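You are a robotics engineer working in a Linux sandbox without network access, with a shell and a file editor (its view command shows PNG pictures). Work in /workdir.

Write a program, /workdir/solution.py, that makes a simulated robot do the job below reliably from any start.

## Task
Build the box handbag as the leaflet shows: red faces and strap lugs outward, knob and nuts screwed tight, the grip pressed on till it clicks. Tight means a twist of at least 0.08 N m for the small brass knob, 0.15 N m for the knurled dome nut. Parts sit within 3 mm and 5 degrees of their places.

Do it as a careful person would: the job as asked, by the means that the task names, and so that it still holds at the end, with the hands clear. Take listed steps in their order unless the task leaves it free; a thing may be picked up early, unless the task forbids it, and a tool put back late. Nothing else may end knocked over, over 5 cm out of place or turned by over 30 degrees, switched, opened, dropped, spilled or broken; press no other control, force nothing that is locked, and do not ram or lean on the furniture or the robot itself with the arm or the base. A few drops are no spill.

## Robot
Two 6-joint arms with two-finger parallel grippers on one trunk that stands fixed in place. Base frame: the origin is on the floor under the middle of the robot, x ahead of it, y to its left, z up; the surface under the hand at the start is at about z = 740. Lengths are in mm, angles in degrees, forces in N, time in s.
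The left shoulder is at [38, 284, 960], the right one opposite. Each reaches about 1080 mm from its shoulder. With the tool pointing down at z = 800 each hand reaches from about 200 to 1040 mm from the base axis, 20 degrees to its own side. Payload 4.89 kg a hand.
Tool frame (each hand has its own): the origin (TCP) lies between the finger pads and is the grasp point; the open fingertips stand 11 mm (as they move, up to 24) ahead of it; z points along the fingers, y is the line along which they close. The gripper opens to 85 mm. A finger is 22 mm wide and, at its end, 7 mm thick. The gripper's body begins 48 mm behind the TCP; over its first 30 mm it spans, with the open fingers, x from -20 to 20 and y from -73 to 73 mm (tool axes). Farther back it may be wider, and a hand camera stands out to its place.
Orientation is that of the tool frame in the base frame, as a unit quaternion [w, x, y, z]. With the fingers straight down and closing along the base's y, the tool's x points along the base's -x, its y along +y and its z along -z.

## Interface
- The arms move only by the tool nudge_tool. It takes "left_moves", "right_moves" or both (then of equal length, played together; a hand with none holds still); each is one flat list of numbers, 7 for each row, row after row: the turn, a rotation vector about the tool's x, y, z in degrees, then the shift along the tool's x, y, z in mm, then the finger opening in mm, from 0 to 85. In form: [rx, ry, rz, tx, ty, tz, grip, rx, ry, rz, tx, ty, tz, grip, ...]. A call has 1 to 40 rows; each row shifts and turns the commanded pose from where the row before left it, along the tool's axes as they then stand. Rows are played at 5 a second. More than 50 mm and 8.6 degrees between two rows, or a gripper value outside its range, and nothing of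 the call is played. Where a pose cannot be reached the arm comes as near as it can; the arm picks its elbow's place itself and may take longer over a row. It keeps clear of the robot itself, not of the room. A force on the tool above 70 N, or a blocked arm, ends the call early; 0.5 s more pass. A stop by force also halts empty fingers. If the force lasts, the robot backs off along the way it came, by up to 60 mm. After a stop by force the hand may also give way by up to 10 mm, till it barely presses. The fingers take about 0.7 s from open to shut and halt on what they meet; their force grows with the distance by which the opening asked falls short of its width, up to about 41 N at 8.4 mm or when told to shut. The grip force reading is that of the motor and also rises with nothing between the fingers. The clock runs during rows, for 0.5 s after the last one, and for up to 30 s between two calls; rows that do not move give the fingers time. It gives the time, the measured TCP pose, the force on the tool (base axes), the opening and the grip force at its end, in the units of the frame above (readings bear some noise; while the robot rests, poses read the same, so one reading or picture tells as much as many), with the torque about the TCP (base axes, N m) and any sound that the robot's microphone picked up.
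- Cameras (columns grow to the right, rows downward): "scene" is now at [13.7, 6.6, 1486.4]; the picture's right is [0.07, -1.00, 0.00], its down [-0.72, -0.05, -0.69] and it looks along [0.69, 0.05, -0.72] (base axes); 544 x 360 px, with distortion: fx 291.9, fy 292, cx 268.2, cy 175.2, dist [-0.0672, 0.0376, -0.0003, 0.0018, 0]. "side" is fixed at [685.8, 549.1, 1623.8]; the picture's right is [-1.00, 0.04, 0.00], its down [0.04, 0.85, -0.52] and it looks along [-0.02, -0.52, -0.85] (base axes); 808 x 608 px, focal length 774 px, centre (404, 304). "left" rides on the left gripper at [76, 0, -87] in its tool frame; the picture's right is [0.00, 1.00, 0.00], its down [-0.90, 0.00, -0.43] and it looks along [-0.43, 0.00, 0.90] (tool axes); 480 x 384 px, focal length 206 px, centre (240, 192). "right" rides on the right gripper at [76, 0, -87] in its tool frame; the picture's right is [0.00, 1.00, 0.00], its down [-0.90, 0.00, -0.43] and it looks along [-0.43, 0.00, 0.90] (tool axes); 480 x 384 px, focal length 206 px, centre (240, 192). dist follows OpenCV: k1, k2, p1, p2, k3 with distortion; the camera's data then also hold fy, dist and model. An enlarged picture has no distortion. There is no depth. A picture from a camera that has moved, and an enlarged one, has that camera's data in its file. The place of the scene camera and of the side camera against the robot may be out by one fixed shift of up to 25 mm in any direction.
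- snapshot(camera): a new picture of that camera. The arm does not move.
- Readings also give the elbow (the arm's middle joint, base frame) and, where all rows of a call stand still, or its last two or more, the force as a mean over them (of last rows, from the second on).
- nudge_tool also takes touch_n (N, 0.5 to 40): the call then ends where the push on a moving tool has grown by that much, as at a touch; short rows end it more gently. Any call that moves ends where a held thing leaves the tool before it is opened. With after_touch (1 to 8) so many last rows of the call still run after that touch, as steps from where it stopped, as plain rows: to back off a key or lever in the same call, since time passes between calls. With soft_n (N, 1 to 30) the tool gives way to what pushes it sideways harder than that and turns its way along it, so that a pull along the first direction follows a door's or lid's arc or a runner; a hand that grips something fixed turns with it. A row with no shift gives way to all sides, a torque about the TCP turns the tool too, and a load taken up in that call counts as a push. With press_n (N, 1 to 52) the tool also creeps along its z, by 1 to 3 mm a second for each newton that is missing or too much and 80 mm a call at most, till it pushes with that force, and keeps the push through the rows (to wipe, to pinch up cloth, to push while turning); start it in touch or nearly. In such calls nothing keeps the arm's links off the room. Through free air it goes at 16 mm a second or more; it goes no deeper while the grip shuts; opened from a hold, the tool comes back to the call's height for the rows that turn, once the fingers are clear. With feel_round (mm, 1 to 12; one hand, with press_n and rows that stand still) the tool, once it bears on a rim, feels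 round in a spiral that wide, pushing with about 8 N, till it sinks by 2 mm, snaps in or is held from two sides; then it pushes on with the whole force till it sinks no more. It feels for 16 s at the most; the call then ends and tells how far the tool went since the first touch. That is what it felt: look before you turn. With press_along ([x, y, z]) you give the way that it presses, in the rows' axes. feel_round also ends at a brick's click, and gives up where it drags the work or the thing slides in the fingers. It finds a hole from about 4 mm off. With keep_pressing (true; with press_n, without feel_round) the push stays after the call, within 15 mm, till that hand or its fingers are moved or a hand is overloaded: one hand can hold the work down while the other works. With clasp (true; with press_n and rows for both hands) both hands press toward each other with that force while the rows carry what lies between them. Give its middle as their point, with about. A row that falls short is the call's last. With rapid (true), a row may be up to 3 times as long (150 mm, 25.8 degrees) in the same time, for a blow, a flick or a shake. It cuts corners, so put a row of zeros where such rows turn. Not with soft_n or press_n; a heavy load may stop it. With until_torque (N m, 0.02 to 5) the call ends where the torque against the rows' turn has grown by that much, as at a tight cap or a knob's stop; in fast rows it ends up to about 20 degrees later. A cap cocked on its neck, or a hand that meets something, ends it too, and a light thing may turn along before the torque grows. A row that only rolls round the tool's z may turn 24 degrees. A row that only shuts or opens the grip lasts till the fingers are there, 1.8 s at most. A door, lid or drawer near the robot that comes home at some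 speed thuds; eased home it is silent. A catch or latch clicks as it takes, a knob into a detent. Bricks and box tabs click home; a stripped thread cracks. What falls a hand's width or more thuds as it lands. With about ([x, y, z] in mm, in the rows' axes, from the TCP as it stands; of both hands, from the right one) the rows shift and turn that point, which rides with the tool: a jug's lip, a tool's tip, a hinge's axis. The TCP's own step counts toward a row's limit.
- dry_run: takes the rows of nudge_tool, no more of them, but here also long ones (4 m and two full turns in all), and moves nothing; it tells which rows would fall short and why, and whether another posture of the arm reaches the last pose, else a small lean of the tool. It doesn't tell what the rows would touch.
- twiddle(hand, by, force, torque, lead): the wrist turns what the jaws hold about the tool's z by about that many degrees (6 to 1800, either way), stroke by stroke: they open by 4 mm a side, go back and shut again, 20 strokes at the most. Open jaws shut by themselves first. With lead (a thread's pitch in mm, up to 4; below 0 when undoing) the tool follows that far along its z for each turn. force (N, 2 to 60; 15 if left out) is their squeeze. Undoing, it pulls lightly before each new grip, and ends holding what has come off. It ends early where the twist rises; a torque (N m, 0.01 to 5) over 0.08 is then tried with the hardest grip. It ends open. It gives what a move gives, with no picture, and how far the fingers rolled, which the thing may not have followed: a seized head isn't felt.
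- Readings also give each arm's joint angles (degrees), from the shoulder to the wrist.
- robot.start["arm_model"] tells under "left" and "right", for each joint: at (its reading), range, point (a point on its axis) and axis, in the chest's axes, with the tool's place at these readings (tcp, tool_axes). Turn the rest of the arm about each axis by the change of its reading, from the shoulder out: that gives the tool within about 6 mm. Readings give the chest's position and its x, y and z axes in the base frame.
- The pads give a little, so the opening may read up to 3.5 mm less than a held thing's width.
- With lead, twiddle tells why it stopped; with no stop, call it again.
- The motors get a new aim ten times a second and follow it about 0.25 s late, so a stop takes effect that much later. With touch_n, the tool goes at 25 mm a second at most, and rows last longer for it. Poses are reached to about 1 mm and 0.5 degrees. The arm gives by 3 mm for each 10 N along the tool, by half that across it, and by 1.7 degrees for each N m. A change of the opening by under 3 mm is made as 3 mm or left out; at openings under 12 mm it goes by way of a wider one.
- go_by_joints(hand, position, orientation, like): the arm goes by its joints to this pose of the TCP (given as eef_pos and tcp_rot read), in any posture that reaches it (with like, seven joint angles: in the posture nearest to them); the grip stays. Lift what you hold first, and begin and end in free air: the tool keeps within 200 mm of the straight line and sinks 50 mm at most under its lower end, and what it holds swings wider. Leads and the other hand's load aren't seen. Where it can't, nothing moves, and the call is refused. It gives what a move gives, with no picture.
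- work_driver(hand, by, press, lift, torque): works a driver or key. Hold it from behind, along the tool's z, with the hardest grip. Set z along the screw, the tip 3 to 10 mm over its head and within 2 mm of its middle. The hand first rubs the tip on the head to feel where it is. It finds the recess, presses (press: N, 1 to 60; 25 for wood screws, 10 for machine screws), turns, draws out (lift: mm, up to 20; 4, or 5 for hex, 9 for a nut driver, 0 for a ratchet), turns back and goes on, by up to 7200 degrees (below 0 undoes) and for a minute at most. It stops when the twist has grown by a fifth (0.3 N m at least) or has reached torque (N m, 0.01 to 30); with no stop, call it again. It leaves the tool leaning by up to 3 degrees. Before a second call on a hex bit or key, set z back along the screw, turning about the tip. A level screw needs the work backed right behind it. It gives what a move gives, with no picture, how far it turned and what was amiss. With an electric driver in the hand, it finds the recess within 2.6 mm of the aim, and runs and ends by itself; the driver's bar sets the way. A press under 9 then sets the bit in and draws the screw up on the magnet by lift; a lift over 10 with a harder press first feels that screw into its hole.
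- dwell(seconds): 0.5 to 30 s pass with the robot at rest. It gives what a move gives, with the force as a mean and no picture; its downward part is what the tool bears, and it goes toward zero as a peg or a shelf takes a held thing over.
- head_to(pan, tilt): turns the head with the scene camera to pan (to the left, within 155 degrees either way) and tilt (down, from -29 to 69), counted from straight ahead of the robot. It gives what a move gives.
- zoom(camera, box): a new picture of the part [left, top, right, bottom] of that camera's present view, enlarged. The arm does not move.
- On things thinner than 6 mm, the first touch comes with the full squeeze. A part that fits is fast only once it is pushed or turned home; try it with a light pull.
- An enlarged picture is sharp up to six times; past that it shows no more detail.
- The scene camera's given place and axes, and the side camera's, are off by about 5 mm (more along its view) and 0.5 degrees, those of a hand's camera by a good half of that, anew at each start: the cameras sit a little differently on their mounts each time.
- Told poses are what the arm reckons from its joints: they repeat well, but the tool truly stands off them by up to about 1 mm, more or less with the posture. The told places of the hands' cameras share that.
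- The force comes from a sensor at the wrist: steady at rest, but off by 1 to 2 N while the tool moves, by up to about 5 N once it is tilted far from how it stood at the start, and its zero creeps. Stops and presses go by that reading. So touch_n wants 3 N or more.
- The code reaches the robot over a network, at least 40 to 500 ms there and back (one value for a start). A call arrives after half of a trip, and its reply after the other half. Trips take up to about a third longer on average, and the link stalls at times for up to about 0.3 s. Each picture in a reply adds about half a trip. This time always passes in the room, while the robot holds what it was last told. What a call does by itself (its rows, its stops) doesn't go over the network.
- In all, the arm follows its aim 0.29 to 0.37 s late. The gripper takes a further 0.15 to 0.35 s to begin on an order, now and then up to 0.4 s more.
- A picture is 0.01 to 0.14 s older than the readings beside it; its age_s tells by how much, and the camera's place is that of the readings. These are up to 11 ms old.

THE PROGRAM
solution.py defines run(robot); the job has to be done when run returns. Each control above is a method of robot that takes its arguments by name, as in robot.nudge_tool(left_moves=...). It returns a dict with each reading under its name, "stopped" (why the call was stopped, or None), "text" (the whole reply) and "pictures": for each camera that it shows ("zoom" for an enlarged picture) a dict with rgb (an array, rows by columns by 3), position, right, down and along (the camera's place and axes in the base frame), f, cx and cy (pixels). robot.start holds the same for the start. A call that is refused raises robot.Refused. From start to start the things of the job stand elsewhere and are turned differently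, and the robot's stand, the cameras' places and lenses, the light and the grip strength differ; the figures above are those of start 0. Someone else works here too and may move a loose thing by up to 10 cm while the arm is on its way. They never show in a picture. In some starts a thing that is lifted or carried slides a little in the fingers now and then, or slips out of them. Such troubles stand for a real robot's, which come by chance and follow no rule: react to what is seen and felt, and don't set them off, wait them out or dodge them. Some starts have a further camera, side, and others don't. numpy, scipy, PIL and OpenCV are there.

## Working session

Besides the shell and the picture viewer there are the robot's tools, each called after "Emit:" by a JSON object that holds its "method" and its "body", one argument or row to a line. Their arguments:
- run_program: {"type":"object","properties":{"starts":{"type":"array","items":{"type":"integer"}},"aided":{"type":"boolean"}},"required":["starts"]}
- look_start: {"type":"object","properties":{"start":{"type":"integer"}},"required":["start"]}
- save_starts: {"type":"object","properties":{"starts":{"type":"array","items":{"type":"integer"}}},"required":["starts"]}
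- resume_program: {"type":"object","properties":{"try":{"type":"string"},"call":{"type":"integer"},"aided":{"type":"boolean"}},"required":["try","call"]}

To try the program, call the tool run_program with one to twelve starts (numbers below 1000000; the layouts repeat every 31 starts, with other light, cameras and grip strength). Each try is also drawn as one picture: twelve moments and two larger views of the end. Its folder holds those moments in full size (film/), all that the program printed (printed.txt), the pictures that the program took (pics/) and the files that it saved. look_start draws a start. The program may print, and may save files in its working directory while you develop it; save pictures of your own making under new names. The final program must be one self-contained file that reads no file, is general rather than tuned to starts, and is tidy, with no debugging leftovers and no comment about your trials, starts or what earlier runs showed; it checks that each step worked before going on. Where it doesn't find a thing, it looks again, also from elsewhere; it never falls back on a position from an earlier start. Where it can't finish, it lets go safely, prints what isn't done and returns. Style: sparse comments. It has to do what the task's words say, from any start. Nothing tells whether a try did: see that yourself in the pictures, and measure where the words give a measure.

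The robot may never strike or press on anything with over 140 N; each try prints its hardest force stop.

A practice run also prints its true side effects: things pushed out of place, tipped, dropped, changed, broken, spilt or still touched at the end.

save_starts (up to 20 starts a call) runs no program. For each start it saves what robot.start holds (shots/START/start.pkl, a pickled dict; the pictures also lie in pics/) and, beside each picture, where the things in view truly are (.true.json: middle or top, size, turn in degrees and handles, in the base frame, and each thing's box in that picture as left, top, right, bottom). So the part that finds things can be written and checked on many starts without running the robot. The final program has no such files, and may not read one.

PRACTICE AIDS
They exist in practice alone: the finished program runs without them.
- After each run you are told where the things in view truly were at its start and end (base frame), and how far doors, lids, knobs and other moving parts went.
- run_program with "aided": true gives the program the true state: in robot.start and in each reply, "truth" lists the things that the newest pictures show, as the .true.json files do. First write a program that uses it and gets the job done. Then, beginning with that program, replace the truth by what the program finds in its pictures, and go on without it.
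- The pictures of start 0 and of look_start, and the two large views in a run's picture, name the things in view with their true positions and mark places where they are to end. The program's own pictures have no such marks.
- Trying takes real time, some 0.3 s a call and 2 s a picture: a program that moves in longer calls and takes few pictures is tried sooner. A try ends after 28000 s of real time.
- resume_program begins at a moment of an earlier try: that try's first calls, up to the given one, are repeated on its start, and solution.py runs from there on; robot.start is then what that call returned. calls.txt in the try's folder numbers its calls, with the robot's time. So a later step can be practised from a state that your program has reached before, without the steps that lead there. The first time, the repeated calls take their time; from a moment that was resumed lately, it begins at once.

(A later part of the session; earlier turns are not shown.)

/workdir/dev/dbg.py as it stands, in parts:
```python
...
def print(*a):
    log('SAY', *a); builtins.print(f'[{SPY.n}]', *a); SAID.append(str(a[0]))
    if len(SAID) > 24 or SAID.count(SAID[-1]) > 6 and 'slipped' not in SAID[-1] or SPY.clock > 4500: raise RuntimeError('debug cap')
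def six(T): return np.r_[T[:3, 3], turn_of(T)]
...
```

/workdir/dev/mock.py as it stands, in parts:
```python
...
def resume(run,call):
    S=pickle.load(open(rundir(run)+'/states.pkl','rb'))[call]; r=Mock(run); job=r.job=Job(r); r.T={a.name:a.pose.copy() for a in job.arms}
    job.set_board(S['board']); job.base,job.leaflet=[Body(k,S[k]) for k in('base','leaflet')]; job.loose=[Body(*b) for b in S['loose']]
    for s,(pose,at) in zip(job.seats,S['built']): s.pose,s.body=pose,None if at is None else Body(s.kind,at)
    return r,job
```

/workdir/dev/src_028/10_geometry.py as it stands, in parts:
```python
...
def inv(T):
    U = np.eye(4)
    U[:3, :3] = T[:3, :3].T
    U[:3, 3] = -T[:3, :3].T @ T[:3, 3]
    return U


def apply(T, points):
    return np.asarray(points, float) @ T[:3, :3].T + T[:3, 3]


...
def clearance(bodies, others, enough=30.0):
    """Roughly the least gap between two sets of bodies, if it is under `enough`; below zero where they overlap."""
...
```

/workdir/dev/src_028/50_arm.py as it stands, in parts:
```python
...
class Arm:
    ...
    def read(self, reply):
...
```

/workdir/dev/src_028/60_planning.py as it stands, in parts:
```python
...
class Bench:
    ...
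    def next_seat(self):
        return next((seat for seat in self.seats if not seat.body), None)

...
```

```bash
cd /workdir; cat dev/src/10_geometry.py; cat dev/src/20_shapes.py; cat dev/off.py
```

```text
"""Builds the box handbag: finds each part by fitting its shape to pictures, then sets it in by sight and touch."""
import copy
import itertools
from functools import lru_cache, partial, reduce

import cv2
import numpy as np
from scipy.spatial import ConvexHull
from scipy.spatial.transform import Rotation

X, Y, Z = np.eye(3)


# ---------------------------------------------------------------- geometry

def unit(v):
    return v / np.linalg.norm(v, axis=-1, keepdims=True)


def frame(at=(0, 0, 0), turn=(0, 0, 0)):
    """Rigid transform from a place and a rotation vector in degrees."""
    T = np.eye(4)
    T[:3, :3] = Rotation.from_rotvec(np.array(turn, float), degrees=True).as_matrix()
    T[:3, 3] = at
    return T


def inv(T):
    U = np.eye(4)
    U[:3, :3] = T[:3, :3].T
    U[:3, 3] = -T[:3, :3].T @ T[:3, 3]
    return U


def apply(T, points):
    return np.asarray(points, float) @ T[:3, :3].T + T[:3, 3]


def raised(T, height):
    return frame((0, 0, height)) @ T


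def turn_of(T):
    return Rotation.from_matrix(T[:3, :3]).as_rotvec(degrees=True)


def rigid(T):
    """The same pose without rounding errors in its axes."""
    return frame(T[:3, 3], turn_of(T))


def gap(A, B):
    """Distance and angle between two poses."""
    return np.linalg.norm(A[:3, 3] - B[:3, 3]), np.linalg.norm(turn_of(inv(A) @ B))


def tipped(T, start, end, about):
    """Pose T turned about a point so that the direction `start` comes to lie along `end`."""
    axis = np.cross(start, end) if angle(start, end) < 179.9 else np.cross(start, np.eye(3)[np.abs(start).argmin()])
    return frame(about, axis / (np.linalg.norm(axis) + 1e-12) * angle(start, end)) @ frame(-np.asarray(about)) @ T


def angle(a, b):
    return np.degrees(np.arccos(np.clip(unit(a) @ unit(b), -1, 1)))


def outline(length, width, radius=0.0, x=0.0, y=0.0):
    """Rectangle with rounded corners."""
    arc = np.linspace(0, np.pi / 2, 5 if radius else 1)
    corners = [(1, 1), (-1, 1), (-1, -1), (1, -1)]
    return np.array([(x + a * (length / 2 - radius) + radius * np.cos(t + k * np.pi / 2),
                      y + b * (width / 2 - radius) + radius * np.sin(t + k * np.pi / 2))
                     for k, (a, b) in enumerate(corners) for t in arc])


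def circle(radius, x=0.0, y=0.0, n=24):
    t = np.arange(n) * 2 * np.pi / n
    return np.c_[x + radius * np.cos(t), y + radius * np.sin(t)]


def stack(*layers):
    """Points of outlines, each given with its height."""
    return np.vstack([np.c_[shape, np.full(len(shape), z)] for shape, z in layers])


def prism(shape, z0, z1):
    return stack((shape, z0), (shape, z1))


def slab(length, width, z0, z1, radius):
    """Plate with all edges rounded."""
    insets = radius * np.array([(0, 1), (0.3, 0.3), (0.9, 0)])
    return stack(*[(outline(length - 2 * a, width - 2 * a, radius - a), z) for a, b in insets
                   for z in (z0 + b, z1 - b)])


def box(xs, ys, zs):
    return np.array(list(itertools.product(xs, ys, zs)), float)


def lathe(profile, x=0.0, y=0.0):
    return stack(*[(circle(r, x, y), z) for r, z in profile])


def tube(a, b, radius):
    a, b = np.array(a, float), np.array(b, float)
    ring = circle(radius, n=16) @ np.array([Y, np.cross(unit(b - a), Y)])
    return np.vstack([a + ring, b + ring])


class Solid:
    """Convex piece of one colour. Its edges count as outline, and where sharp also as creases."""

    def __init__(self, points, colour, creases=True, seen=True):
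        hull = ConvexHull(points)
        self.points, self.colour = points[hull.vertices], colour
        _, first, face = np.unique(hull.equations.round(4) + 0.0, axis=0, return_index=True, return_inverse=True)
        self.planes = hull.equations[first]
        self.triangles, self.normals = points[hull.simplices], hull.equations[:, :3]
        self.edges, self.seen = [], seen
        for i, neighbours in enumerate(hull.neighbors):
            for k, j in enumerate(neighbours):
                if i < j and face[i] != face[j]:
                    a, b = points[np.delete(hull.simplices[i], k)]
                    m, n = self.normals[i], self.normals[j]
                    self.edges.append((a, b, m, n, creases and m @ n < 0.75))

    def depth(self, points):
        """Roughly the distance of points from the solid; below zero inside it."""
        return (points @ self.planes[:, :3].T + self.planes[:, 3]).max(axis=1)

    def hit(self, eye, points, grow=0.0):
        """At what share of the way from the eye to each point a ray enters the solid; infinite if it passes by."""
        start = self.planes[:, :3] @ eye + self.planes[:, 3] - grow
        slope = (points - eye) @ self.planes[:, :3].T
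        t = -start / np.where(np.abs(slope) < 1e-9, 1e-9, slope)
        enter = np.where(slope < 0, t, 0).max(axis=-1, initial=0)
        leave = np.where(slope >= 0, t, np.inf).min(axis=-1)
        return np.where((enter < leave) & (start > 0).any(), enter, np.inf)


class Shape:
    """Solids and marks (closed lines on a face: holes, windows), sampled along their edges and over their faces."""

    def __init__(self, solids, marks=(), holes=(), step=1.5, weight=1.0):
        self.solids = solids
        self.corners = np.vstack([s.points for s in solids])
        low, high = self.corners.min(axis=0), self.corners.max(axis=0)
        self.middle, self.size = (low + high) / 2, high - low
        self.radius = np.linalg.norm(self.corners - self.middle, axis=1).max()
        self.bounds = np.array([[s.points.min(axis=0) for s in solids], [s.points.max(axis=0) for s in solids]])
        edges = [edge + (i,) for i, s in enumerate(solids) if s.seen for edge in s.edges]
        for line, normal in marks:
            edges += [(a, b, normal, normal, True, -1) for a, b in zip(line, np.roll(line, 1, axis=0))]
        rows = [np.zeros((0, 15))]
        for a, b, m, n, sharp, owner in edges:
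            length = np.linalg.norm(b - a)
            count = max(1, round(length / step))
            t = (np.arange(count)[:, None] + 0.5) / count
            rest = np.r_[(b - a) / length, m, n, sharp, length / count, owner]
            rows.append(np.c_[a + t * (b - a), np.tile(rest, (count, 1))])
        rows = np.vstack(rows)
        rows = rows[self._exposed(rows[:, :3], np.where(rows[:, 14] < 0, np.nan, rows[:, 14]))]
        self.edge, self.tangent, self.left, self.right = np.split(rows[:, :12], 4, axis=1)
        self.sharp, self.length = rows[:, 12] > 0, rows[:, 13] * weight
        self._sample_faces(holes)
        wires = np.vstack([np.linspace(a, b, 2 + int(np.linalg.norm(b - a) / 3)) for s in solids
                           for a, b, *_ in s.edges])
        self.wires = wires[np.unique((wires / 2).round(), axis=0, return_index=True)[1]]

    def _exposed(self, points, owner):
        free = np.ones(len(points), bool)
        for i, solid in enumerate(self.solids):
            free &= (owner == i) | np.isnan(owner) | (solid.depth(points) > 0.1)
        return free

    def _sample_faces(self, holes, count=900):
        random = np.random.default_rng(0)
        triangles = np.vstack([s.triangles for s in self.solids])
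        owner = np.concatenate([[i] * len(s.triangles) for i, s in enumerate(self.solids)])
        area = np.linalg.norm(np.cross(triangles[:, 1] - triangles[:, 0], triangles[:, 2] - triangles[:, 0]), axis=1)
        pick = random.choice(len(area), count, p=area / area.sum())
        points = np.einsum('nk,nkd->nd', random.dirichlet([1, 1, 1], count), triangles[pick])
        normals = np.vstack([s.normals for s in self.solids])[pick]
        keep = self._exposed(points + 0.12 * normals, owner[pick])
        for hole in holes:
            keep &= Solid(hole, None, seen=False).depth(points) > 0.5
        self.face, self.normal = points[keep], normals[keep]
        self.colour = np.array([self.solids[i].colour for i in owner[pick][keep]])


class Body:
    """A shape at a pose."""

    def __init__(self, kind, pose, shape=None):
        self.kind, self.pose, self.lost = kind, pose, False
        self.shape = shape or shape_of(kind)

    @property
    def middle(self):
        return apply(self.pose, self.shape.middle)

    def hides(self, eye, points, grow):
        back = inv(self.pose)
        eye, points = apply(back, eye), apply(back, points)
        hidden, ray = np.zeros(len(points), bool), points - eye
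        low, high = self.shape.bounds - eye + np.array([-1, 1])[:, None, None] * max(grow, 0)
        a, b = low[..., None] / (ray.T + 1e-9), high[..., None] / (ray.T + 1e-9)
        near = np.maximum(np.minimum(a, b).max(axis=1), 0) < np.minimum(np.maximum(a, b).min(axis=1), 1)
        for k in np.flatnonzero(near.any(axis=1)):
            hidden[near[k]] |= self.shape.solids[k].hit(eye, points[near[k]], grow) < 1
        return hidden

    @property
    def corners(self):
        return apply(self.pose, self.shape.corners)

    def at(self, pose):
        return Body(self.kind, pose, self.shape)

    def near(self, point):
        return np.linalg.norm(point - self.middle) < self.shape.radius + 20

    def distance(self, points, enough=30.0):
        """Roughly the least distance from any of the points to the body, if it is under `enough`."""
        points = apply(inv(self.pose), points)
        points = points[(np.abs(points - self.shape.middle) - self.shape.size / 2).max(axis=1) < enough]
        return min(s.depth(points).min(initial=enough) for s in self.shape.solids) if len(points) else enough


def clearance(bodies, others, enough=30.0):
    """Roughly the least gap between two sets of bodies, if it is under `enough`; below zero where they overlap."""
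    for a in bodies:
        wires = apply(a.pose, a.shape.wires)
        for b in others:
            if np.linalg.norm(a.middle - b.middle) < a.shape.radius + b.shape.radius + enough:
                enough = b.distance(wires, enough)
                if b.shape.radius < 200:
                    enough = a.distance(apply(b.pose, b.shape.wires), enough)
            if enough < -2:
                return enough
    return enough


# ---------------------------------------------------------------- the kit
# Parts have their origin on their underside and x along the bag, as they sit in it.

MAT, PINE, WALNUT, RED, BRASS, BLACK, WHITE, CREAM = range(8)
TABLE_Z, BOARD_THICKNESS = 740.0, 9.0
ROD_X, ROD_TOP = 88.0, 133.0
RACK_X, RACK_YS = 250.0, (25.0, -25.0, -75.0)
ROUND, SCREWED, PANELS = ('collar', 'knob', 'nut'), ('knob', 'nut'), ('divider', 'badge', 'pocket')
REVERSIBLE, FASTENED = ('divider', 'rim', 'top', 'handle', 'grip'), ('knob', 'nut', 'grip')
INVERTIBLE = ('divider', 'rim', 'lug', 'collar')


def bore(radius, z0, z1, x=0.0):
    return [(stack((circle(radius, x, n=16), z1)), Z), (stack((circle(radius, x, n=16), z0)), -Z)]


def seam(length, width, face):
    """Both edges of a rectangle of stitches, in the xy plane of the frame `face`."""
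    return [(apply(face, stack((outline(length + d, width + d), 0))), face[:3, 2]) for d in (-1.1, 1.1)]


def block(length, width, height, x, y):
    side, top = outline(length, width, 0, x, y), outline(length - 1, width - 1, 0, x, y)
    return Solid(stack((side, 0), (side, height - 1), (top, height - 0.2)), PINE, creases=False)


def fittings_shape():
    """The jig, the rack and the rests on the board."""
    solids = []
    for s in (-1, 1):
        solids += [block(140, 13, 12, 0, 37 * s), block(13, 40, 12, 106 * s, 0), block(8, 64, 8, -250 + 80 * s, -70),
                   block(8, 20, 8, 70 * s, 120), block(8, 20, 8, 90 * s, 120)]
        solids += [block(19, 9.5, 17, RACK_X + 52 * s, y + d) for y in RACK_YS for d in (-7.3, 7.3)]
    return Shape(solids, step=4)


def board_shape():
    """The origin lies under the middle of the bag."""
    plate = Solid(prism(outline(760, 330, y=45), -BOARD_THICKNESS, 0), MAT, creases=False)
    label = Solid(box((-362, -280), (180, 199), (-1, 0.1)), WHITE, seen=False)
    return Shape([plate, label] + shape_of('fittings').solids, [(stack((outline(752, 322, y=45), 0)), Z)], step=4)


def base_shape():
    step = stack((outline(155.2, 56), 16), (outline(155.2, 56), 20), (outline(152.4, 53.2), 21.4))
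    return Shape([Solid(slab(196, 58, 4, 16.4, 2), WALNUT, seen=False), Solid(step, WALNUT, seen=False)]
                 + [Solid(lathe([(2.95, 16), (2.95, ROD_TOP - 2)], x), BRASS, creases=False)
                    for x in (-ROD_X, ROD_X)], step=2)


def tips_shape():
    """The ends of the two rods: the sharpest marks of where the bag stands."""
    cone = [(3, ROD_TOP - 3), (3, ROD_TOP - 1.7), (2, ROD_TOP)]
    return Shape([Solid(lathe(cone, x), BRASS, creases=False) for x in (-ROD_X, ROD_X)],
                 [(stack((circle(2, x), ROD_TOP)), Z) for x in (-ROD_X, ROD_X)], step=0.5, weight=12)


def end_shape():
    solids = [Solid(prism(outline(15.3, 58, 2, 2.15), 0, 82), WALNUT),
              Solid(box((9.8, 10.2), (-22, 22), (6.4, 75.6)), RED)]
    for width, y in ((5.5, -26.25), (16, -10.5), (16, 10.5), (5.5, 26.25)):
        rib, tip = outline(4.5, width, 0, -7.75, y), outline(2.9, width - 1.6, 0, -7.75, y)
        solids.append(Solid(stack((rib, 0), (rib, 80), (tip, 82)), WALNUT))
    return Shape(solids, bore(3.5, 0, 82) + seam(62, 38, frame((10.2, 0, 41), (0, 90, 0))))


def divider_shape():
    return Shape([Solid(box((-82, 82), (-2, 2), (0, 68)), CREAM)], step=2)


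def panel_shape(patch, colour):
    """Its red face, with the seam and the badge or pocket, looks along y."""
    def upright(shape, y, z):
        return np.c_[shape[:, 0], np.full(len(shape), y), shape[:, 1] + z]

    shape, z = patch
    return Shape([Solid(box((-82, 82), (-2, 2), (0, 76)), RED),
                  Solid(box((-81.5, 81.5), (-2.05, -2), (0.5, 75.5)), CREAM, seen=False),
                  Solid(np.vstack([upright(shape, y, z) for y in (2, 2.4)]), colour, seen=False)],
                 [(upright(shape, 2.45, z), Y)] + seam(144, 64, frame((0, 2, 38), (-90, 0, 0))), step=2)


def badge_shape():
    return panel_shape((circle(1) * (16.5, 11.5), 51), BRASS)


def pocket_shape():
    return panel_shape((outline(72, 40), 33), RED)


def rim_shape():
    window = outline(132.5, 34)
    marks = [(stack((window, 8)), Z), (stack((window, 0)), -Z)] + bore(3.5, 0, 8, -ROD_X) + bore(3.5, 0, 8, ROD_X)
    return Shape([Solid(prism(outline(196, 58, 3), 0, 8), WALNUT)], marks, [prism(window, -1, 9)], step=2)


def top_shape():
    return Shape([Solid(slab(144, 46, 5, 11, 1.5), RED, creases=False),
                  Solid(prism(outline(131, 32.5), 0, 5), CREAM, seen=False),
                  Solid(lathe([(2.5, 11), (2.5, 16.6), (1.65, 18)]), BRASS, creases=False)],
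                 [(stack((circle(1.65), 18)), Z)] + seam(137, 38.2, frame((0, 0, 11))), step=1)


def lug_shape():
    slot = outline(9.2, 14, 0, 20.5)
    return Shape([Solid(prism(outline(38.7, 22, 4, 10.65), 0, 4), WHITE)],
                 [(stack((slot, 4)), Z), (stack((slot, 0)), -Z)] + bore(3.5, 0, 4),
                 [prism(slot, -1, 5), prism(circle(3.5), -1, 5)], step=1)


def handle_shape():
    path = [(48.3, 4)] + [(32.3 + 16 * np.cos(t), 40.3 + 16 * np.sin(t)) for t in np.linspace(0, np.pi / 2, 4)]
    solids, marks = [Solid(tube((-32.3, 0, 56.3), (32.3, 0, 56.3), 3.9), BRASS, creases=False)], []
    for s in (-1, 1):
        solids += [Solid(tube((s * a[0], 0, a[1]), (s * b[0], 0, b[1]), 3.9), BRASS, creases=False)
                   for a, b in zip(path, path[1:])]
        solids.append(Solid(prism(outline(55.4, 20, 5, s * 70.3), 0, 4), BRASS))
        marks += bore(3.7, 0, 4, s * ROD_X)
    return Shape(solids, marks)


def grip_shape():
    back = stack((outline(56, 18, 2), 11.3), (outline(56, 18, 2), 14), (outline(55, 17, 1.5), 15.4),
                 (outline(52, 14, 0.5), 16))
    lips = [stack((outline(56, 2.5, y=y), 0), (outline(56, 4.75, y=y), 0.8), (outline(56, 4.75, y=y), 11.3))
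            for y in (-6.6, 6.6)]
    return Shape([Solid(p, BLACK, creases=False) for p in [back] + lips], [(stack((outline(51, 1), 16)), Z)], step=1)


def nut_shape():
    dome = [(0.8 + 9.75 * np.cos(t), 11 + 8 * np.sin(t)) for t in np.linspace(0, np.pi / 2, 6)]
    return Shape([Solid(lathe([(10.55, 0)] + dome), BRASS, creases=False)], bore(3.5, 0, 19)[1:], step=1)


def knob_shape():
    return Shape([Solid(lathe([(9, 0), (9, 12), (6.1, 16)]), BRASS)], bore(2.5, 0, 16)[1:], step=1)


def collar_shape():
    profile = [(8.25, 0), (9.05, 0.8), (9.05, 9.2), (8.25, 10)]
    return Shape([Solid(lathe(profile), BLACK, creases=False)], bore(4.6, 0, 10), step=1)


def table_shape():
    """The table, in the board's frame."""
    return Shape([Solid(box((-660, 660), (-500, 250), (-60, -BOARD_THICKNESS)), PINE, seen=False)], step=20)


def walls_shape():
    """The walls beside and behind the table, in the board's frame."""
    pieces = [box((680, 800), (-600, 700), (-60, 800)), box((-700, 800), (-640, -520), (-60, 800))]
    return Shape([Solid(p, WHITE, seen=False) for p in pieces])


def leaflet_shape():
    """The leaflet's card, leaning back along x from its lower edge."""
    return Shape([Solid(apply(frame(turn=(0, 30, 0)), box((0, 2), (-212, 212), (0, 305))), WHITE),
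                  Solid(box((3, 200), (-212, 212), (0, 2)), WHITE, seen=False)], step=8)


def link_shape():
    ball = [(62 * np.cos(t), 62 * np.sin(t)) for t in np.radians((-70, -25, 25, 70))]
    return Shape([Solid(stack(*[(circle(r, n=8), z) for r, z in ball]), WHITE, seen=False)])


@lru_cache(None)
def shape_of(kind):
    return globals()[kind + '_shape']()


def fingertip(opening):
    """How far the pads grip ahead of the TCP."""
    return np.sqrt(60 ** 2 - (opening / 2 - 5) ** 2) - 36.8


@lru_cache(None)
def gripper_shape(opening):
    half, tip = opening / 2, fingertip(opening)
    pieces = [box((-20, 20), (-38, 38), (-80, -48)), prism(circle(39, n=12), -230, -72),
              box((35, 99), (-18, 18), (-125, -80)), box((-62, -35), (-16, 16), (-125, -80))]
    for s in (-1, 1):
        pieces += [np.vstack([box((-11, 11), (s * half, s * (half + 7.5)), (tip,)),
                              box((-11, 11), (s * half, s * (half + 14)), (tip - 38,))]),
                   np.vstack([box((-14, 14), (s * (half + 1), s * (half + 18)), (tip - 36,)),
                              box((-20, 20), (s * (half + 1), s * (half + 32)), (tip - 46,)),
                              box((-20, 20), (s * 8, s * min(half + 54, 74)), (-80, -92))])]
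    return Shape([Solid(p, BLACK, seen=False) for p in pieces])


def pads_shape():
    """The ends of the wide open fingers, as the hand's camera sees them."""
    side = outline(22.7, 50, 6.3, 0, -14)
    side[:, 1] = np.maximum(side[:, 1], -26.6)
    return Shape([Solid(np.vstack([np.insert(side, 1, s * y, axis=1) for y in (42.96, 49.09)]), BLACK, creases=False)
                  for s in (-1, 1)], step=1, weight=10)


def gripper(pose, opening):
    return Body('gripper', pose, gripper_shape(int(round(opening))))


import sys,glob,pickle,json,os
sys.path.insert(0,'/workdir/dev')
from mont import mont
for f in sorted(glob.glob('/workdir/dev/src/*.py')):
    exec(compile(open(f).read(),f,'exec'))
def draw(view,bodies,scale=1.0,others=()):
    im=cv2.resize(view.rgb,None,fx=scale,fy=scale,interpolation=cv2.INTER_CUBIC)
    for b in bodies:
        i=view.edges(b,list(bodies)+list(others))
        if len(i)==0: continue
        p=(view.project(apply(b.pose,b.shape.edge[i]))[0]+.5)*scale-.5
        for u in p: cv2.circle(im,(int(round(u[0])),int(round(u[1]))),1 if scale>=1.5 else 0,(0,255,0),-1)
    return im
def tool(p):
    T=frame(p['tcp'][0]);T[:3,:3]=p['tcp'][1];return T
def unpack(d,fix=np.eye(4)):
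    P=d['told'];v=View(dict(rgb=d['rgb'],position=P[:3,3],right=P[:3,0],down=P[:3,1],along=P[:3,2],f=d['f'],cx=d['centre'][0]+.5,cy=d['centre'][1]+.5),d['camera'],d.get('fix',fix),[gripper(*h) for h in d['hands']])
    return v
np.set_printoptions(suppress=True,precision=2,linewidth=170)
def six(T): return np.r_[T[:3, 3], turn_of(T)]
def unb(b): return gripper(b[1],b[2]) if b[0]=='gripper' else Body(b[0],b[1].copy())
def loadv(run,d):
    P=d['told'];fs=sorted(glob.glob(f'{run}/pics/*_zoom.png'),key=lambda f:int(f.split('/')[-1].split('_')[0]))[d['n']-1:]
    rgb=cv2.imread(fs[0])[...,::-1].copy()
    v=View(dict(rgb=rgb,position=P[:3,3],right=P[:3,0],down=P[:3,1],along=P[:3,2],f=d['f'],cx=d['centre'][0]+.5,cy=d['centre'][1]+.5),d['camera'],d['fix'],[unb(h) for h in d['hands']])
    v.n=d['n'];return v
def rundir(r): return r if '/' in r else glob.glob(f'/workdir/runs/{r}*')[0]
def fits(r): return pickle.load(open(rundir(r)+'/fits.pkl','rb'))
def replay(r,i):
    f=fits(r)[i]
    return [unb(b) for b in f['before']],[loadv(rundir(r),v) for v in f['views']],[unb(b) for b in f['others']],f
```

```bash
cd /workdir; export OMP_NUM_THREADS=1 OPENBLAS_NUM_THREADS=1; cat > dev/x.py <<'E'
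exec(open('/workdir/dev/mock.py').read())
import time
r,job=resume('029_start41',546)
B=inv(job.board.pose)
print('next',job.next_seat.kind, six(job.next_seat.pose))
for b in job.loose: print(b.kind, six(B@b.pose), apply(B,b.middle))
part=[b for b in job.loose if b.kind=='lug'][0]
things=job.things(part)
for b in things: print('  ',b.kind, round(clearance([part],[b]),1))
print(apply(B,part.corners).min(0),apply(B,part.corners).max(0))
E
python3 dev/x.py; dev/brief.sh 029_start41 150 | tail -30
```

```text
next lug [-88.   0. 106.   0.   0. 180.]
handle [-268.79  146.06    0.     -0.     -0.   -126.29] [-268.79  146.06   30.1 ]
grip [  -2.7   128.79    0.     -0.     -0.   -149.9 ] [ -2.7  128.79   8.  ]
nut [ 19.19 223.03  -9.    -0.     0.     0.1 ] [ 19.19 223.03   0.5 ]
nut [274.48  74.4    0.    -0.     0.     0.1 ] [274.48  74.4    9.5 ]
collar [ 89.17 -66.05   0.    -0.     0.     0.1 ] [ 89.17 -66.05   5.  ]
collar [-93.9  194.19   0.    -0.     0.     0.1 ] [-93.9  194.19   5.  ]
lug [88.75 40.12  0.   -0.    0.    0.85] [99.39 40.28  2.  ]
   walls 30.0
   table 9.0
   board -0.0
   leaflet 30.0
   base 1.1
   end 12.0
   end 30.0
   divider 26.3
   badge 17.0
   pocket 30.0
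   rim 30.0
   top 30.0
   knob 30.0
   lug 30.0
   handle 30.0
   grip 30.0
   nut 30.0
   nut 30.0
   collar 30.0
   collar 30.0
[79.94 29.05 -0.  ] [118.85  51.51   4.  ]
[585 1085] survey:
[623 1146] STOCK FIT213 1s missing [] handle[473,-268,779]t0 grip[491,-2,757]t0 nut[396,20,750]t0 nut[545,275,759]t0 collar[686,90,754]t0 collar[425,-
[623 1146] lug: SHOVE RESCUE
[623 1146] !! found no way to take the lug
[623 1146] survey:
[661 1197] STOCK FIT214 2s missing [] handle[473,-268,779]t0 grip[491,-2,757]t0 nut[397,20,750]t0 nut[545,275,759]t0 collar[686,90,754]t0 collar[425,-
[661 1197] lug: SHOVE RESCUE
[661 1197] !! found no way to take the lug
[661 1197] survey:
[699 1258] STOCK FIT215 2s missing [] handle[473,-268,779]t0 grip[491,-2,757]t0 nut[397,20,750]t0 nut[546,275,759]t0 collar[686,90,754]t0 collar[425,-
[699 1258] lug: SHOVE RESCUE
[699 1258] !! found no way to take the lug
[699 1258] survey:
[737 1318] STOCK FIT216 2s missing [] handle[473,-268,779]t0 grip[491,-2,757]t0 nut[396,20,750]t0 nut[545,275,759]t0 collar[686,90,754]t0 collar[425,-
[737 1318] lug: SHOVE RESCUE
[737 1318] !! found no way to take the lug
[737 1318] survey:
[775 1379] STOCK FIT217 2s missing [] handle[473,-268,779]t0 grip[491,-2,757]t0 nut[396,20,750]t0 nut[546,275,759]t0 collar[686,90,754]t0 collar[425,-
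[775 1379] lug: SHOVE RESCUE
[775 1379] !! found no way to take the lug
  File "solution.py", line 2132, in build
  File "solution.py", line 2292, in advance
  File "solution.py", line 2228, in g
  File "solution.py", line 2101, in advance
  File "solution.py", line 2306, in run
  File "solution.py", line 2144, in run
  File "solution.py", line 2136, in build
  File "solution.py", line 2181, in print
    if len(SAID) > 24 or SAID.count(SAID[-1]) > 6 and 'slipped' not in SAID[-1] or SPY.clock > 4500: raise RuntimeError('debug cap')
RuntimeError: debug cap
```

```bash
cd /workdir; cat dev/src/50_arm.py; cat dev/dbg.py
```

```text
# ---------------------------------------------------------------- the arms

DOWN = frame(turn=(0, 180, 0))


class Trouble(Exception):
    """A step did not go as it should."""


class Rethink(Exception):
    """A close look showed that a part lies otherwise than the plan assumed."""


def pointing(at, yaw=0.0, lean=(0, 0, 0)):
    """Tool pose with the fingers down, turned about the vertical and then leaned about its own axes."""
    return frame(at, (0, 0, yaw)) @ DOWN @ frame(turn=lean)


def aim(picture, points, margin):
    """Zoom box of a camera round the points, as far as they are in its view."""
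    local = apply(inv(picture['pose']), points)
    local = local[local[:, 2] > 20]
    size = np.array(picture['size'], float)
    if not len(local):
        return [0, 0, int(size[0]), int(size[1])]
    pixels, pad = local[:, :2] / local[:, 2:] * picture['f'] + picture['centre'], margin * picture['f'] / local[:, 2:]
    low, high = np.clip((pixels - pad).min(axis=0), 0, size), np.clip((pixels + pad).max(axis=0), 0, size)
    half = size / 2 * np.clip(((high - low) / size).max(), 1 / 6, 1)
    middle = np.clip((low + high) / 2, half, size - half)
    return [int(round(v)) for v in (*(middle - half), *(middle + half))]


def lens(picture):
    return {'pose': camera_pose(picture), 'f': picture['f'], 'centre': (picture['cx'], picture['cy']),
            'size': picture['rgb'].shape[1::-1]}


class Arm:
    def __init__(self, robot, name):
        self.robot, self.name = robot, name
        self.side = 1 if name == 'left' else -1
        start, model = robot.start, robot.start['arm_model'][name]
        chest = frame(start['chest position'])
        chest[:3, :3] = np.array(start['chest axes']).T
        self.moving = [i for i, (low, high) in enumerate(model['range']) if high > low]
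        self.zero, self.range = np.array(model['at'])[self.moving], np.array(model['range'])[self.moving]
        self.pivots = apply(chest, model['point'])[self.moving]
        self.axes = unit(np.array(model['axis'])[self.moving] @ chest[:3, :3].T)
        tool = frame(model['tcp'])
        tool[:3, :3] = np.array(model['tool_axes']).T
        self.tool_at_zero = rigid(chest @ tool)
        self.load = self.hold = self.grasp = None
        self.read(start)
        self.pose[:3, :3] = self.tool_at_zero[:3, :3]
        self.lens = lens(start['pictures'][name])
        self.mount, self.fix = inv(self.pose) @ self.lens['pose'], np.eye(4)
        self.asked, self.aim = 85.0, self.pose

    def read(self, reply):
        w, x, y, z = reply[self.name + '_tcp_rot']
        self.pose = frame(reply[self.name + '_eef_pos'], Rotation.from_quat([x, y, z, w]).as_rotvec(degrees=True))
        self.joints = np.array(reply[self.name + '_joint angles'])[self.moving]
        self.opening = reply[self.name + '_width']
        self.stopped, self.said = reply['stopped'], reply['text']
        if self.load:
            self.load.pose = self.pose @ self.hold

    def forward(self, joints):
        """Tool pose, and a point on and the direction of each joint's axis."""
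        turns = Rotation.from_rotvec(self.axes * (joints - self.zero)[:, None], degrees=True).as_matrix()
        T, pivots, axes = np.eye(4), [], []
        for pivot, axis, turn in zip(self.pivots, self.axes, turns):
            pivots.append(T[:3, :3] @ pivot + T[:3, 3])
            axes.append(T[:3, :3] @ axis)
            step = np.eye(4)
            step[:3, :3], step[:3, 3] = turn, pivot - turn @ pivot
            T = T @ step
        return T @ self.tool_at_zero, np.array(pivots), np.array(axes)

    def solve(self, goal, seed=None):
        """Joint angles for a pose in the arm's usual posture, or None where it is not well within reach."""
        joints = np.array(self.zero if seed is None else seed, float)
        for _ in range(40):
            T, pivots, axes = self.forward(joints)
            roll = turn_of(inv(T) @ goal)[2]
            if abs(roll) > 20:
                joints[5] += roll * np.sign(axes[5] @ T[:3, 2])
                continue
            error = np.r_[goal[:3, 3] - T[:3, 3], 300 * np.radians(turn_of(goal @ inv(T)))]
            if np.abs(error).max() < 0.3:
                joints[5] = (joints[5] + 180) % 360 - 180
                room = np.minimum(joints - self.range[:, 0], self.range[:, 1] - joints)
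                return joints if (room > (3, 3, 10, 3, 3, 3)).all() and 20 < joints[4] < 160 else None
            J = np.r_[np.cross(axes, T[:3, 3] - pivots).T, 300 * axes.T]
            step = np.degrees(np.linalg.solve(J.T @ J + 30 * np.eye(6), J.T @ error))
            joints += step / max(1, np.abs(step).max() / 20)
            joints[2] = max(joints[2], 4)
        return None

    def links(self, joints):
        """Points along the middle of the forearm and wrist."""
        pivots = self.forward(joints)[1]
        return np.vstack([np.linspace(a, b, n) for a, b, n in zip(pivots[2:], pivots[3:], (8, 3, 3))])

    def roll_between(self, start, goal):
        """The roll from one pose to another, the way round that the last joint allows."""
        ends = [self.solve(T, self.joints) for T in (start, goal)] if gap(start, goal)[1] > 8 else [None]
        if any(end is None for end in ends):
            return 0.0
        return (ends[1][5] - ends[0][5]) * np.sign(self.axes[5] @ self.tool_at_zero[:3, 2])

    def between(self, start, goal, step, turn):
        """Poses along the straight way."""
        roll = self.roll_between(start, goal)
        swing, shift = turn_of(inv(start) @ goal @ frame(turn=(0, 0, -roll))), goal[:3, 3] - start[:3, 3]
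        count = int(np.ceil(max(np.linalg.norm(shift) / step, np.linalg.norm(swing + roll * Z) / turn, 1)))
        return [frame(t * shift) @ start @ frame(turn=t * swing) @ frame(turn=t * roll * Z)
                for t in np.arange(1, count + 1) / count]

    def play(self, steps, **options):
        """Plays steps given in the tool's frame; True unless something stopped them.

        `aim` follows the commanded pose, which the arm meets only to some tenths of a millimetre."""
        for k in range(0, len(steps), 40):
            rows = [float(v) for step in steps[k:k + 40] for v in (*turn_of(step), *step[:3, 3], self.asked)]
            self.read(self.robot.nudge_tool(**{self.name + '_moves': rows}, **options))
            self.aim = reduce(np.matmul, steps[k:k + 40], self.aim)
            distance, turn = gap(self.aim, self.pose)
            astray = self.stopped or distance > 1.5 or turn > 0.6
            self.aim = self.pose if astray else rigid(0.6 * self.aim + 0.4 * self.pose)
            if self.load and self.opening < self.grasp.width - 3.4:
                part, self.load.lost, self.load = self.load, True, None
                raise Trouble(f'the {part.kind} slipped out of the fingers')
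            if self.stopped:
                return False
        return True

    def move(self, *goals, step=40.0, turn=7.5, rest=2, **options):
        poses = [self.aim]
        for goal in goals:
            poses += self.between(poses[-1], goal, step, turn)
        return self.play([inv(a) @ b for a, b in zip(poses, poses[1:])] + [np.eye(4)] * rest, **options)

    def go(self, *goals, step=40.0):
        """Moves through free air and makes sure that it arrived."""
        for _ in range(3):
            if not self.move(*goals, step=step):
                raise Trouble(f'the {self.name} hand was stopped on its way')
            distance, turn = gap(self.pose, goals[-1])
            if distance < 2 and turn < 0.8:
                return
            goals = goals[-1:]
        raise Trouble(f'the {self.name} hand did not get where it should')

    def roll_to(self, goal):
        """Goes to a pose that differs from the present one by little but a roll."""
        roll = self.roll_between(self.aim, goal)
        count = max(1, int(np.ceil(abs(roll) / 20)))
        self.play([frame(turn=(0, 0, roll / count))] * count)
        self.move(goal, step=3)

    def fingers(self, opening):
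        self.asked = float(np.clip(opening, 0, 85))
        self.play([np.eye(4)] * 3)

    def hand(self):
        return gripper(self.pose, self.opening)

    def bulk(self):
        return [self.hand()] + [Body('link', frame(point)) for point in self.links(self.joints)[::2]]

    def zoom(self, window):
        picture = self.robot.zoom(camera=self.name, box=window)['pictures']['zoom']
        self.pose = rigid(camera_pose(picture) @ inv(self.mount))
        return View(picture, self.name, self.fix, [self.hand()])

    def look(self, points, margin=10.0):
        return self.zoom(aim({**self.lens, 'pose': self.pose @ self.mount @ self.fix}, points, margin))

    def sweep(self):
        """All that the camera sees beside the gripper, in four enlarged pictures."""
        width, height = self.lens['size']
        return [self.zoom([x, y, x + width // 2, y + height // 2]) for y in (0, height // 3) for x in (0, width // 2)]


class Head:
    def __init__(self, robot):
        self.robot, self.lens, self.fix = robot, lens(robot.start['pictures']['scene']), np.eye(4)

    def turn(self, pan, tilt):
        self.robot.head_to(pan=pan, tilt=tilt)
        self.lens = lens(self.robot.snapshot(camera='scene')['pictures']['scene'])

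    def zoom(self, window, hands=()):
        return View(self.robot.zoom(camera='scene', box=window)['pictures']['zoom'], 'scene', self.fix, hands)

    def look(self, points, margin=10.0, hands=()):
        return self.zoom(aim({**self.lens, 'pose': self.lens['pose'] @ self.fix}, points, margin), hands)


import pickle, time, traceback, builtins
np.set_printoptions(suppress=True, precision=2, linewidth=250)
LOG = open('log.txt', 'w'); T0 = time.time(); SAID = []
class Spy:
    def __init__(self, robot):
        self.z, self.r, self.start, self.n, self.clock, self.truth = int('zoom' in robot.start.get('pictures', {})), robot, robot.start, 0, 0, []
        self.Refused = robot.Refused
        self.seen = {}; self.note(robot.start)
    def note(self, out):
        for t in out.get('truth', []): self.seen[t['name'], tuple(np.round(np.array(t['centre']) / 4))] = t
    def __getattr__(self, name):
        def call(**k):
            out = getattr(self.r, name)(**k)
            self.n += 1
            self.z += name == 'zoom'
            self.clock = out.get('clock', self.clock)
            if 'truth' in out: self.truth = out['truth']; self.note(out)
            if name not in ('zoom', 'snapshot'):
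                h = k.get('hand') or ('left' if 'left_moves' in k else 'right')
                mv = k.get(h + '_moves', [])
                opts = {a: b for a, b in k.items() if not a.endswith('_moves') and a != 'hand'}
                extra = [l for l in out['text'].split('\n') if not l.startswith(('left_', 'right_', 'clock', 'chest', 'head pan', 'left joints', 'right joints'))]
                log(' ', name[:5], h[0], len(mv) // 7, opts or '', out[h + '_eef_pos'], 'F', out[h + '_wrist_force'], 'T', out[h + '_wrist_torque'], 'w', out[h + '_width'], 'j', out[h + '_joint angles'][-1], ' '.join(extra)[:400])
            return out
        return call
SPY = None
def log(*a):
    builtins.print(f'[{SPY.n} {SPY.clock:.0f} w{time.time() - T0:.0f} c{time.process_time():.0f}]' if SPY else '', *a, file=LOG, flush=True)
def print(*a):
    log('SAY', *a); builtins.print(f'[{SPY.n}]', *a); SAID.append(str(a[0]))
    if len(SAID) > 24 or SAID.count(SAID[-1]) > 6 and 'slipped' not in SAID[-1] or SPY.clock > 4500: raise RuntimeError('debug cap')
def six(T): return np.r_[T[:3, 3], turn_of(T)]
FITS, STATES = [], {}
_view = View.__init__
def _init(self, *a, **k):
    _view(self, *a, **k); self.n = SPY.z
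View.__init__ = _init
def packb(b): return (b.kind, b.pose.copy(), 2 * np.abs(b.shape.solids[4].points[:, 1]).min() if b.kind == 'gripper' else 0)
def packv(v): return dict(n=v.n, told=v.told, f=v.f, centre=v.centre, camera=v.camera, fix=v.fix.copy(), hands=[packb(h) for h in v.hands])
def record(who, bodies, views, others, before, r, k={}):
    FITS.append(dict(who=who, n=SPY.n, before=before, views=[packv(v) for v in views], others=[packb(b) for b in others if b not in bodies and b.kind != 'walls'], k=k,
                     after=[packb(b) for b in bodies], agree=r, fixes=[v.fix.copy() for v in views]))
    ax = k.get('axes'); B, A = before[0][1], bodies[0].pose
    ax = frame(apply(B, bodies[0].shape.middle)) if ax is None else ax
    log(f'FIT{len(FITS) - 1}', who, bodies[0].kind, round(r, 2), 'moved', six(inv(ax) @ A @ inv(B) @ ax), 'mid', bodies[0].middle, 'tilt', round(angle(A[:3, 2], Z)))
def caller():
    return [f.name for f in traceback.extract_stack(limit=5)[:-2] if f.name[0] != '<'][-1]
_fit, _settle = fit, settle
def fit(bodies, views, others=(), *a, **k):
    who, before = caller(), [packb(b) for b in bodies]
    r = _fit(bodies, views, others, *a, **k)
    if who not in ('settle', 'refit', 'swing', 'shift_of'): record(who, bodies, views, others, before, r, k)
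    return r
def settle(part, views, others, *a, **k):
    who, before = caller(), [packb(part)]
    r = _settle(part, views, others, *a, **k)
    if who != 'judge': record(who, [part], views, others, before, r)
    return r
NAMES = {'walnut bag end': 'end', 'badge leather panel': 'badge', 'pocket leather panel': 'pocket', 'cream divider': 'divider', 'walnut bag rim': 'rim', 'leather bag top': 'top', 'strap lug': 'lug', 'black collar': 'collar', 'brass bag handle': 'handle', 'small brass knob': 'knob', 'black leather grip': 'grip', 'knurled dome nut': 'nut'}
def from_truth(t):
    kind = NAMES[t['name']]
    yaw = t['yaw'] + (180 if kind in ('badge', 'pocket') else 0)
    if kind in ROUND: yaw = 0
    return Body(kind, frame(t['centre'], (0, 0, yaw)) @ frame(-shape_of(kind).middle))
def save():
    pickle.dump(FITS, open('fits.pkl', 'wb')); pickle.dump(STATES, open('states.pkl', 'wb'))
def state(job):
    return dict(board=job.board.pose, base=job.base.pose, leaflet=job.leaflet.pose, loose=[(b.kind, b.pose) for b in job.loose], built=[(s.pose, s.body and s.body.pose) for s in job.seats],
                fix=[a.fix for a in job.arms], head=job.head.fix, asked=[a.asked for a in job.arms])
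def truths(kind): return [(t['centre'], t['yaw'], t['tilt']) for t in SPY.truth if NAMES.get(t['name']) == kind]
def traced(name):
    f = getattr(Job, name)
    def g(self, *a, **k):
        if name in ('take', 'put_down', 'hand_over', 'mount', 'push'): log('DO', name, a[0].name, *[x.kind if hasattr(x, 'kind') else six(x.pose if hasattr(x, 'pose') else x).round() if hasattr(x, 'pose') or np.ndim(x) == 2 else x for x in a[1:]])
        if name in ('advance', 'survey') and self.leaflet and not any(arm.load for arm in self.arms):
            STATES[SPY.n] = state(self); log('STEP', a[0].kind if name == 'advance' else 'survey'); save()
        if name == 'take_stock': FITS.append(dict(who='stock', n=SPY.n, views=[packv(v) for v in a[0].views], others=[packb(b) for b in a[0].known], before=[packb(b) for b in self.loose])); mine = FITS[-1]; t0 = time.time()
        r = f(self, *a, **k)
        if name == 'take_stock':
            mine.update(after=[packb(b) for b in self.loose], fixes=[v.fix for v in a[0].views], agree=0)
            log(f'STOCK FIT{len(FITS) - 1}', f'{time.time() - t0:.0f}s missing', self.missing(), ' '.join(f'{b.kind}{b.middle.round().astype(int).tolist()}t{angle(b.pose[:3, 2], Z):.0f}' for b in self.loose).replace(', ', ','))
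        elif name == 'measure_hold':
            log(name, round(r, 2), 'hold', six(a[0].hold @ a[0].grasp.pose))
            if FITS: FITS.append(dict(FITS[-1], who='hold', after=[packb(a[0].load)], agree=r))
        elif name in ('seated', 'inspect'): log(name, r, 'TRUTH', truths(a[1].kind))
        elif name == 'swing': log(name, round(r[0], 1), r[1], 'TRUTH', truths('lug'))
        elif name in ('rescue', 'straighten', 'slacken', 'shove', 'mistaken'): log(name, bool(r))
        elif name == 'shift_of':
            B = [b.at(r @ b.pose) for b in a[0]]; record('shift', B, a[1], [b for b in self.bag if b not in a[0]], [packb(b) for b in a[0]], 0)
        elif r is not None: log(name, np.round(r, 2))
        return r
    setattr(Job, name, g)
for name in ('measure_hold', 'lower', 'take', 'put_down', 'hand_over', 'mount', 'advance', 'survey', 'take_stock', 'seated', 'inspect', 'swing', 'straighten', 'twist', 'rescue', 'push', 'slacken', 'shove', 'mistaken', 'shift_of'): traced(name)

def restore(robot, run, call):
    S = pickle.load(open(f'/workdir/runs/{run}/states.pkl', 'rb'))[call]
    robot.start = pickle.load(open(f'/workdir/runs/{run}/start.pkl', 'rb'))
    robot.n = call
    def find_bag(job):
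        job.set_board(S['board'])
        job.base, job.leaflet = [Body(k, S[k]) for k in ('base', 'leaflet')]
        job.loose = [Body(*b) for b in S['loose']]
        for s, (pose, at) in zip(job.seats, S['built']):
            s.pose, s.body = pose, None if at is None else Body(s.kind, at)
        job.head.fix = S['head']
        r = robot.dwell(seconds=0.5)
        for a, fix, asked in zip(job.arms, S['fix'], S['asked']):
            a.fix, a.asked = fix, asked
            a.read(r); a.aim = a.pose
        return 'resume'
    Job.find_bag, survey = find_bag, Job.survey
    Job.survey = lambda self, views=(): survey(self) if views != 'resume' or RESUME[2:] else None
DROPS, _mount = [], Job.mount
def mount(self, arm, seat, pose):
    for k, (kind, share) in enumerate(DROPS):
        if kind == seat.kind:
            del DROPS[k]
            seat.pose = pose
            over = raised(self.place_of(seat), seat.entry + 22) @ inv(arm.hold)
            self.carry(arm, frame(share) @ over)
            log('SAY practice drop', kind); arm.fingers(arm.grasp.width + 14)
            arm.load.lost, arm.load = True, None
            raise Trouble(f'the {kind} slipped (practice)')
    _mount(self, arm, seat, pose)
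Job.mount = mount
_advance = Job.advance
def advance(self, seat):
    if ('swap', 0) in DROPS and seat.kind == 'knob':
        DROPS.remove(('swap', 0))
        k = [b for b in self.loose if b.kind == 'knob'][0]; n = [b for b in self.loose if b.kind == 'nut'][-1]
        self.loose[self.loose.index(k)], self.loose[self.loose.index(n)] = look_alikes(k, ['nut'])[0], look_alikes(n, ['knob'])[0]
        log('SAY practice swap')
    for k, (kind, turn) in enumerate(DROPS):
        if kind == 'swing' and seat.kind == 'nut' and np.sign(seat.pose[0, 3]) == turn[0]:
            del DROPS[k]
            lug = [s for s in self.seats if s.kind == 'lug' and s.pose[0, 3] == seat.pose[0, 3]][0]
            tool = self.place_of(lug) @ frame(turn=(0, 0, turn[1])) @ Grasp(-Y, 22, np.array((24, 0, 2)), -Z, 5, 0).pose
            arm = max(self.arms, key=lambda arm: (reaches(arm, tool, self.things()), arm.side * seat.pose[0, 3]))
            self.travel(arm, backed(tool, 65), 56); arm.go(backed(tool, 40)); arm.move(tool, step=5, touch_n=5)
            arm.fingers(12); arm.fingers(34); arm.go(backed(arm.pose, 65), step=15); log('SAY practice swing')
            break
    _advance(self, seat)
Job.advance = advance
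def which(start):
    for s in PRACTICE:
        try: other = pickle.load(open(f'/workdir/shots/{s}/start.pkl', 'rb'))
        except OSError: continue
        if np.allclose(other['right_eef_pos'] + other['left_eef_pos'], start['right_eef_pos'] + start['left_eef_pos'], atol=0.5) and abs(other['pictures']['scene']['f'] - start['pictures']['scene']['f']) < 0.01: return s
_run = run
def run(robot):
    global SPY
    SPY = Spy(robot)
    if RESUME: restore(SPY, *RESUME[:2])
    DROPS.extend(PRACTICE.get(which(SPY.start), [])); log('DROPS', DROPS)
    pickle.dump(SPY.start, open('start.pkl', 'wb'))
    try: _run(SPY)
    except Exception as e: builtins.print(SPY.n, repr(e)); log(traceback.format_exc())
    save()
PRACTICE = {52: [('swap', 0)], 33: [('top', (-70, 20, 0)), ('nut', (-40, 0, 0))], 41: [('rim', (-70, 0, 0)), ('lug', (-40, 0, 0))], 44: [('handle', (-60, 0, 0)), ('knob', (-50, 0, 0))]}
RESUME = None
```

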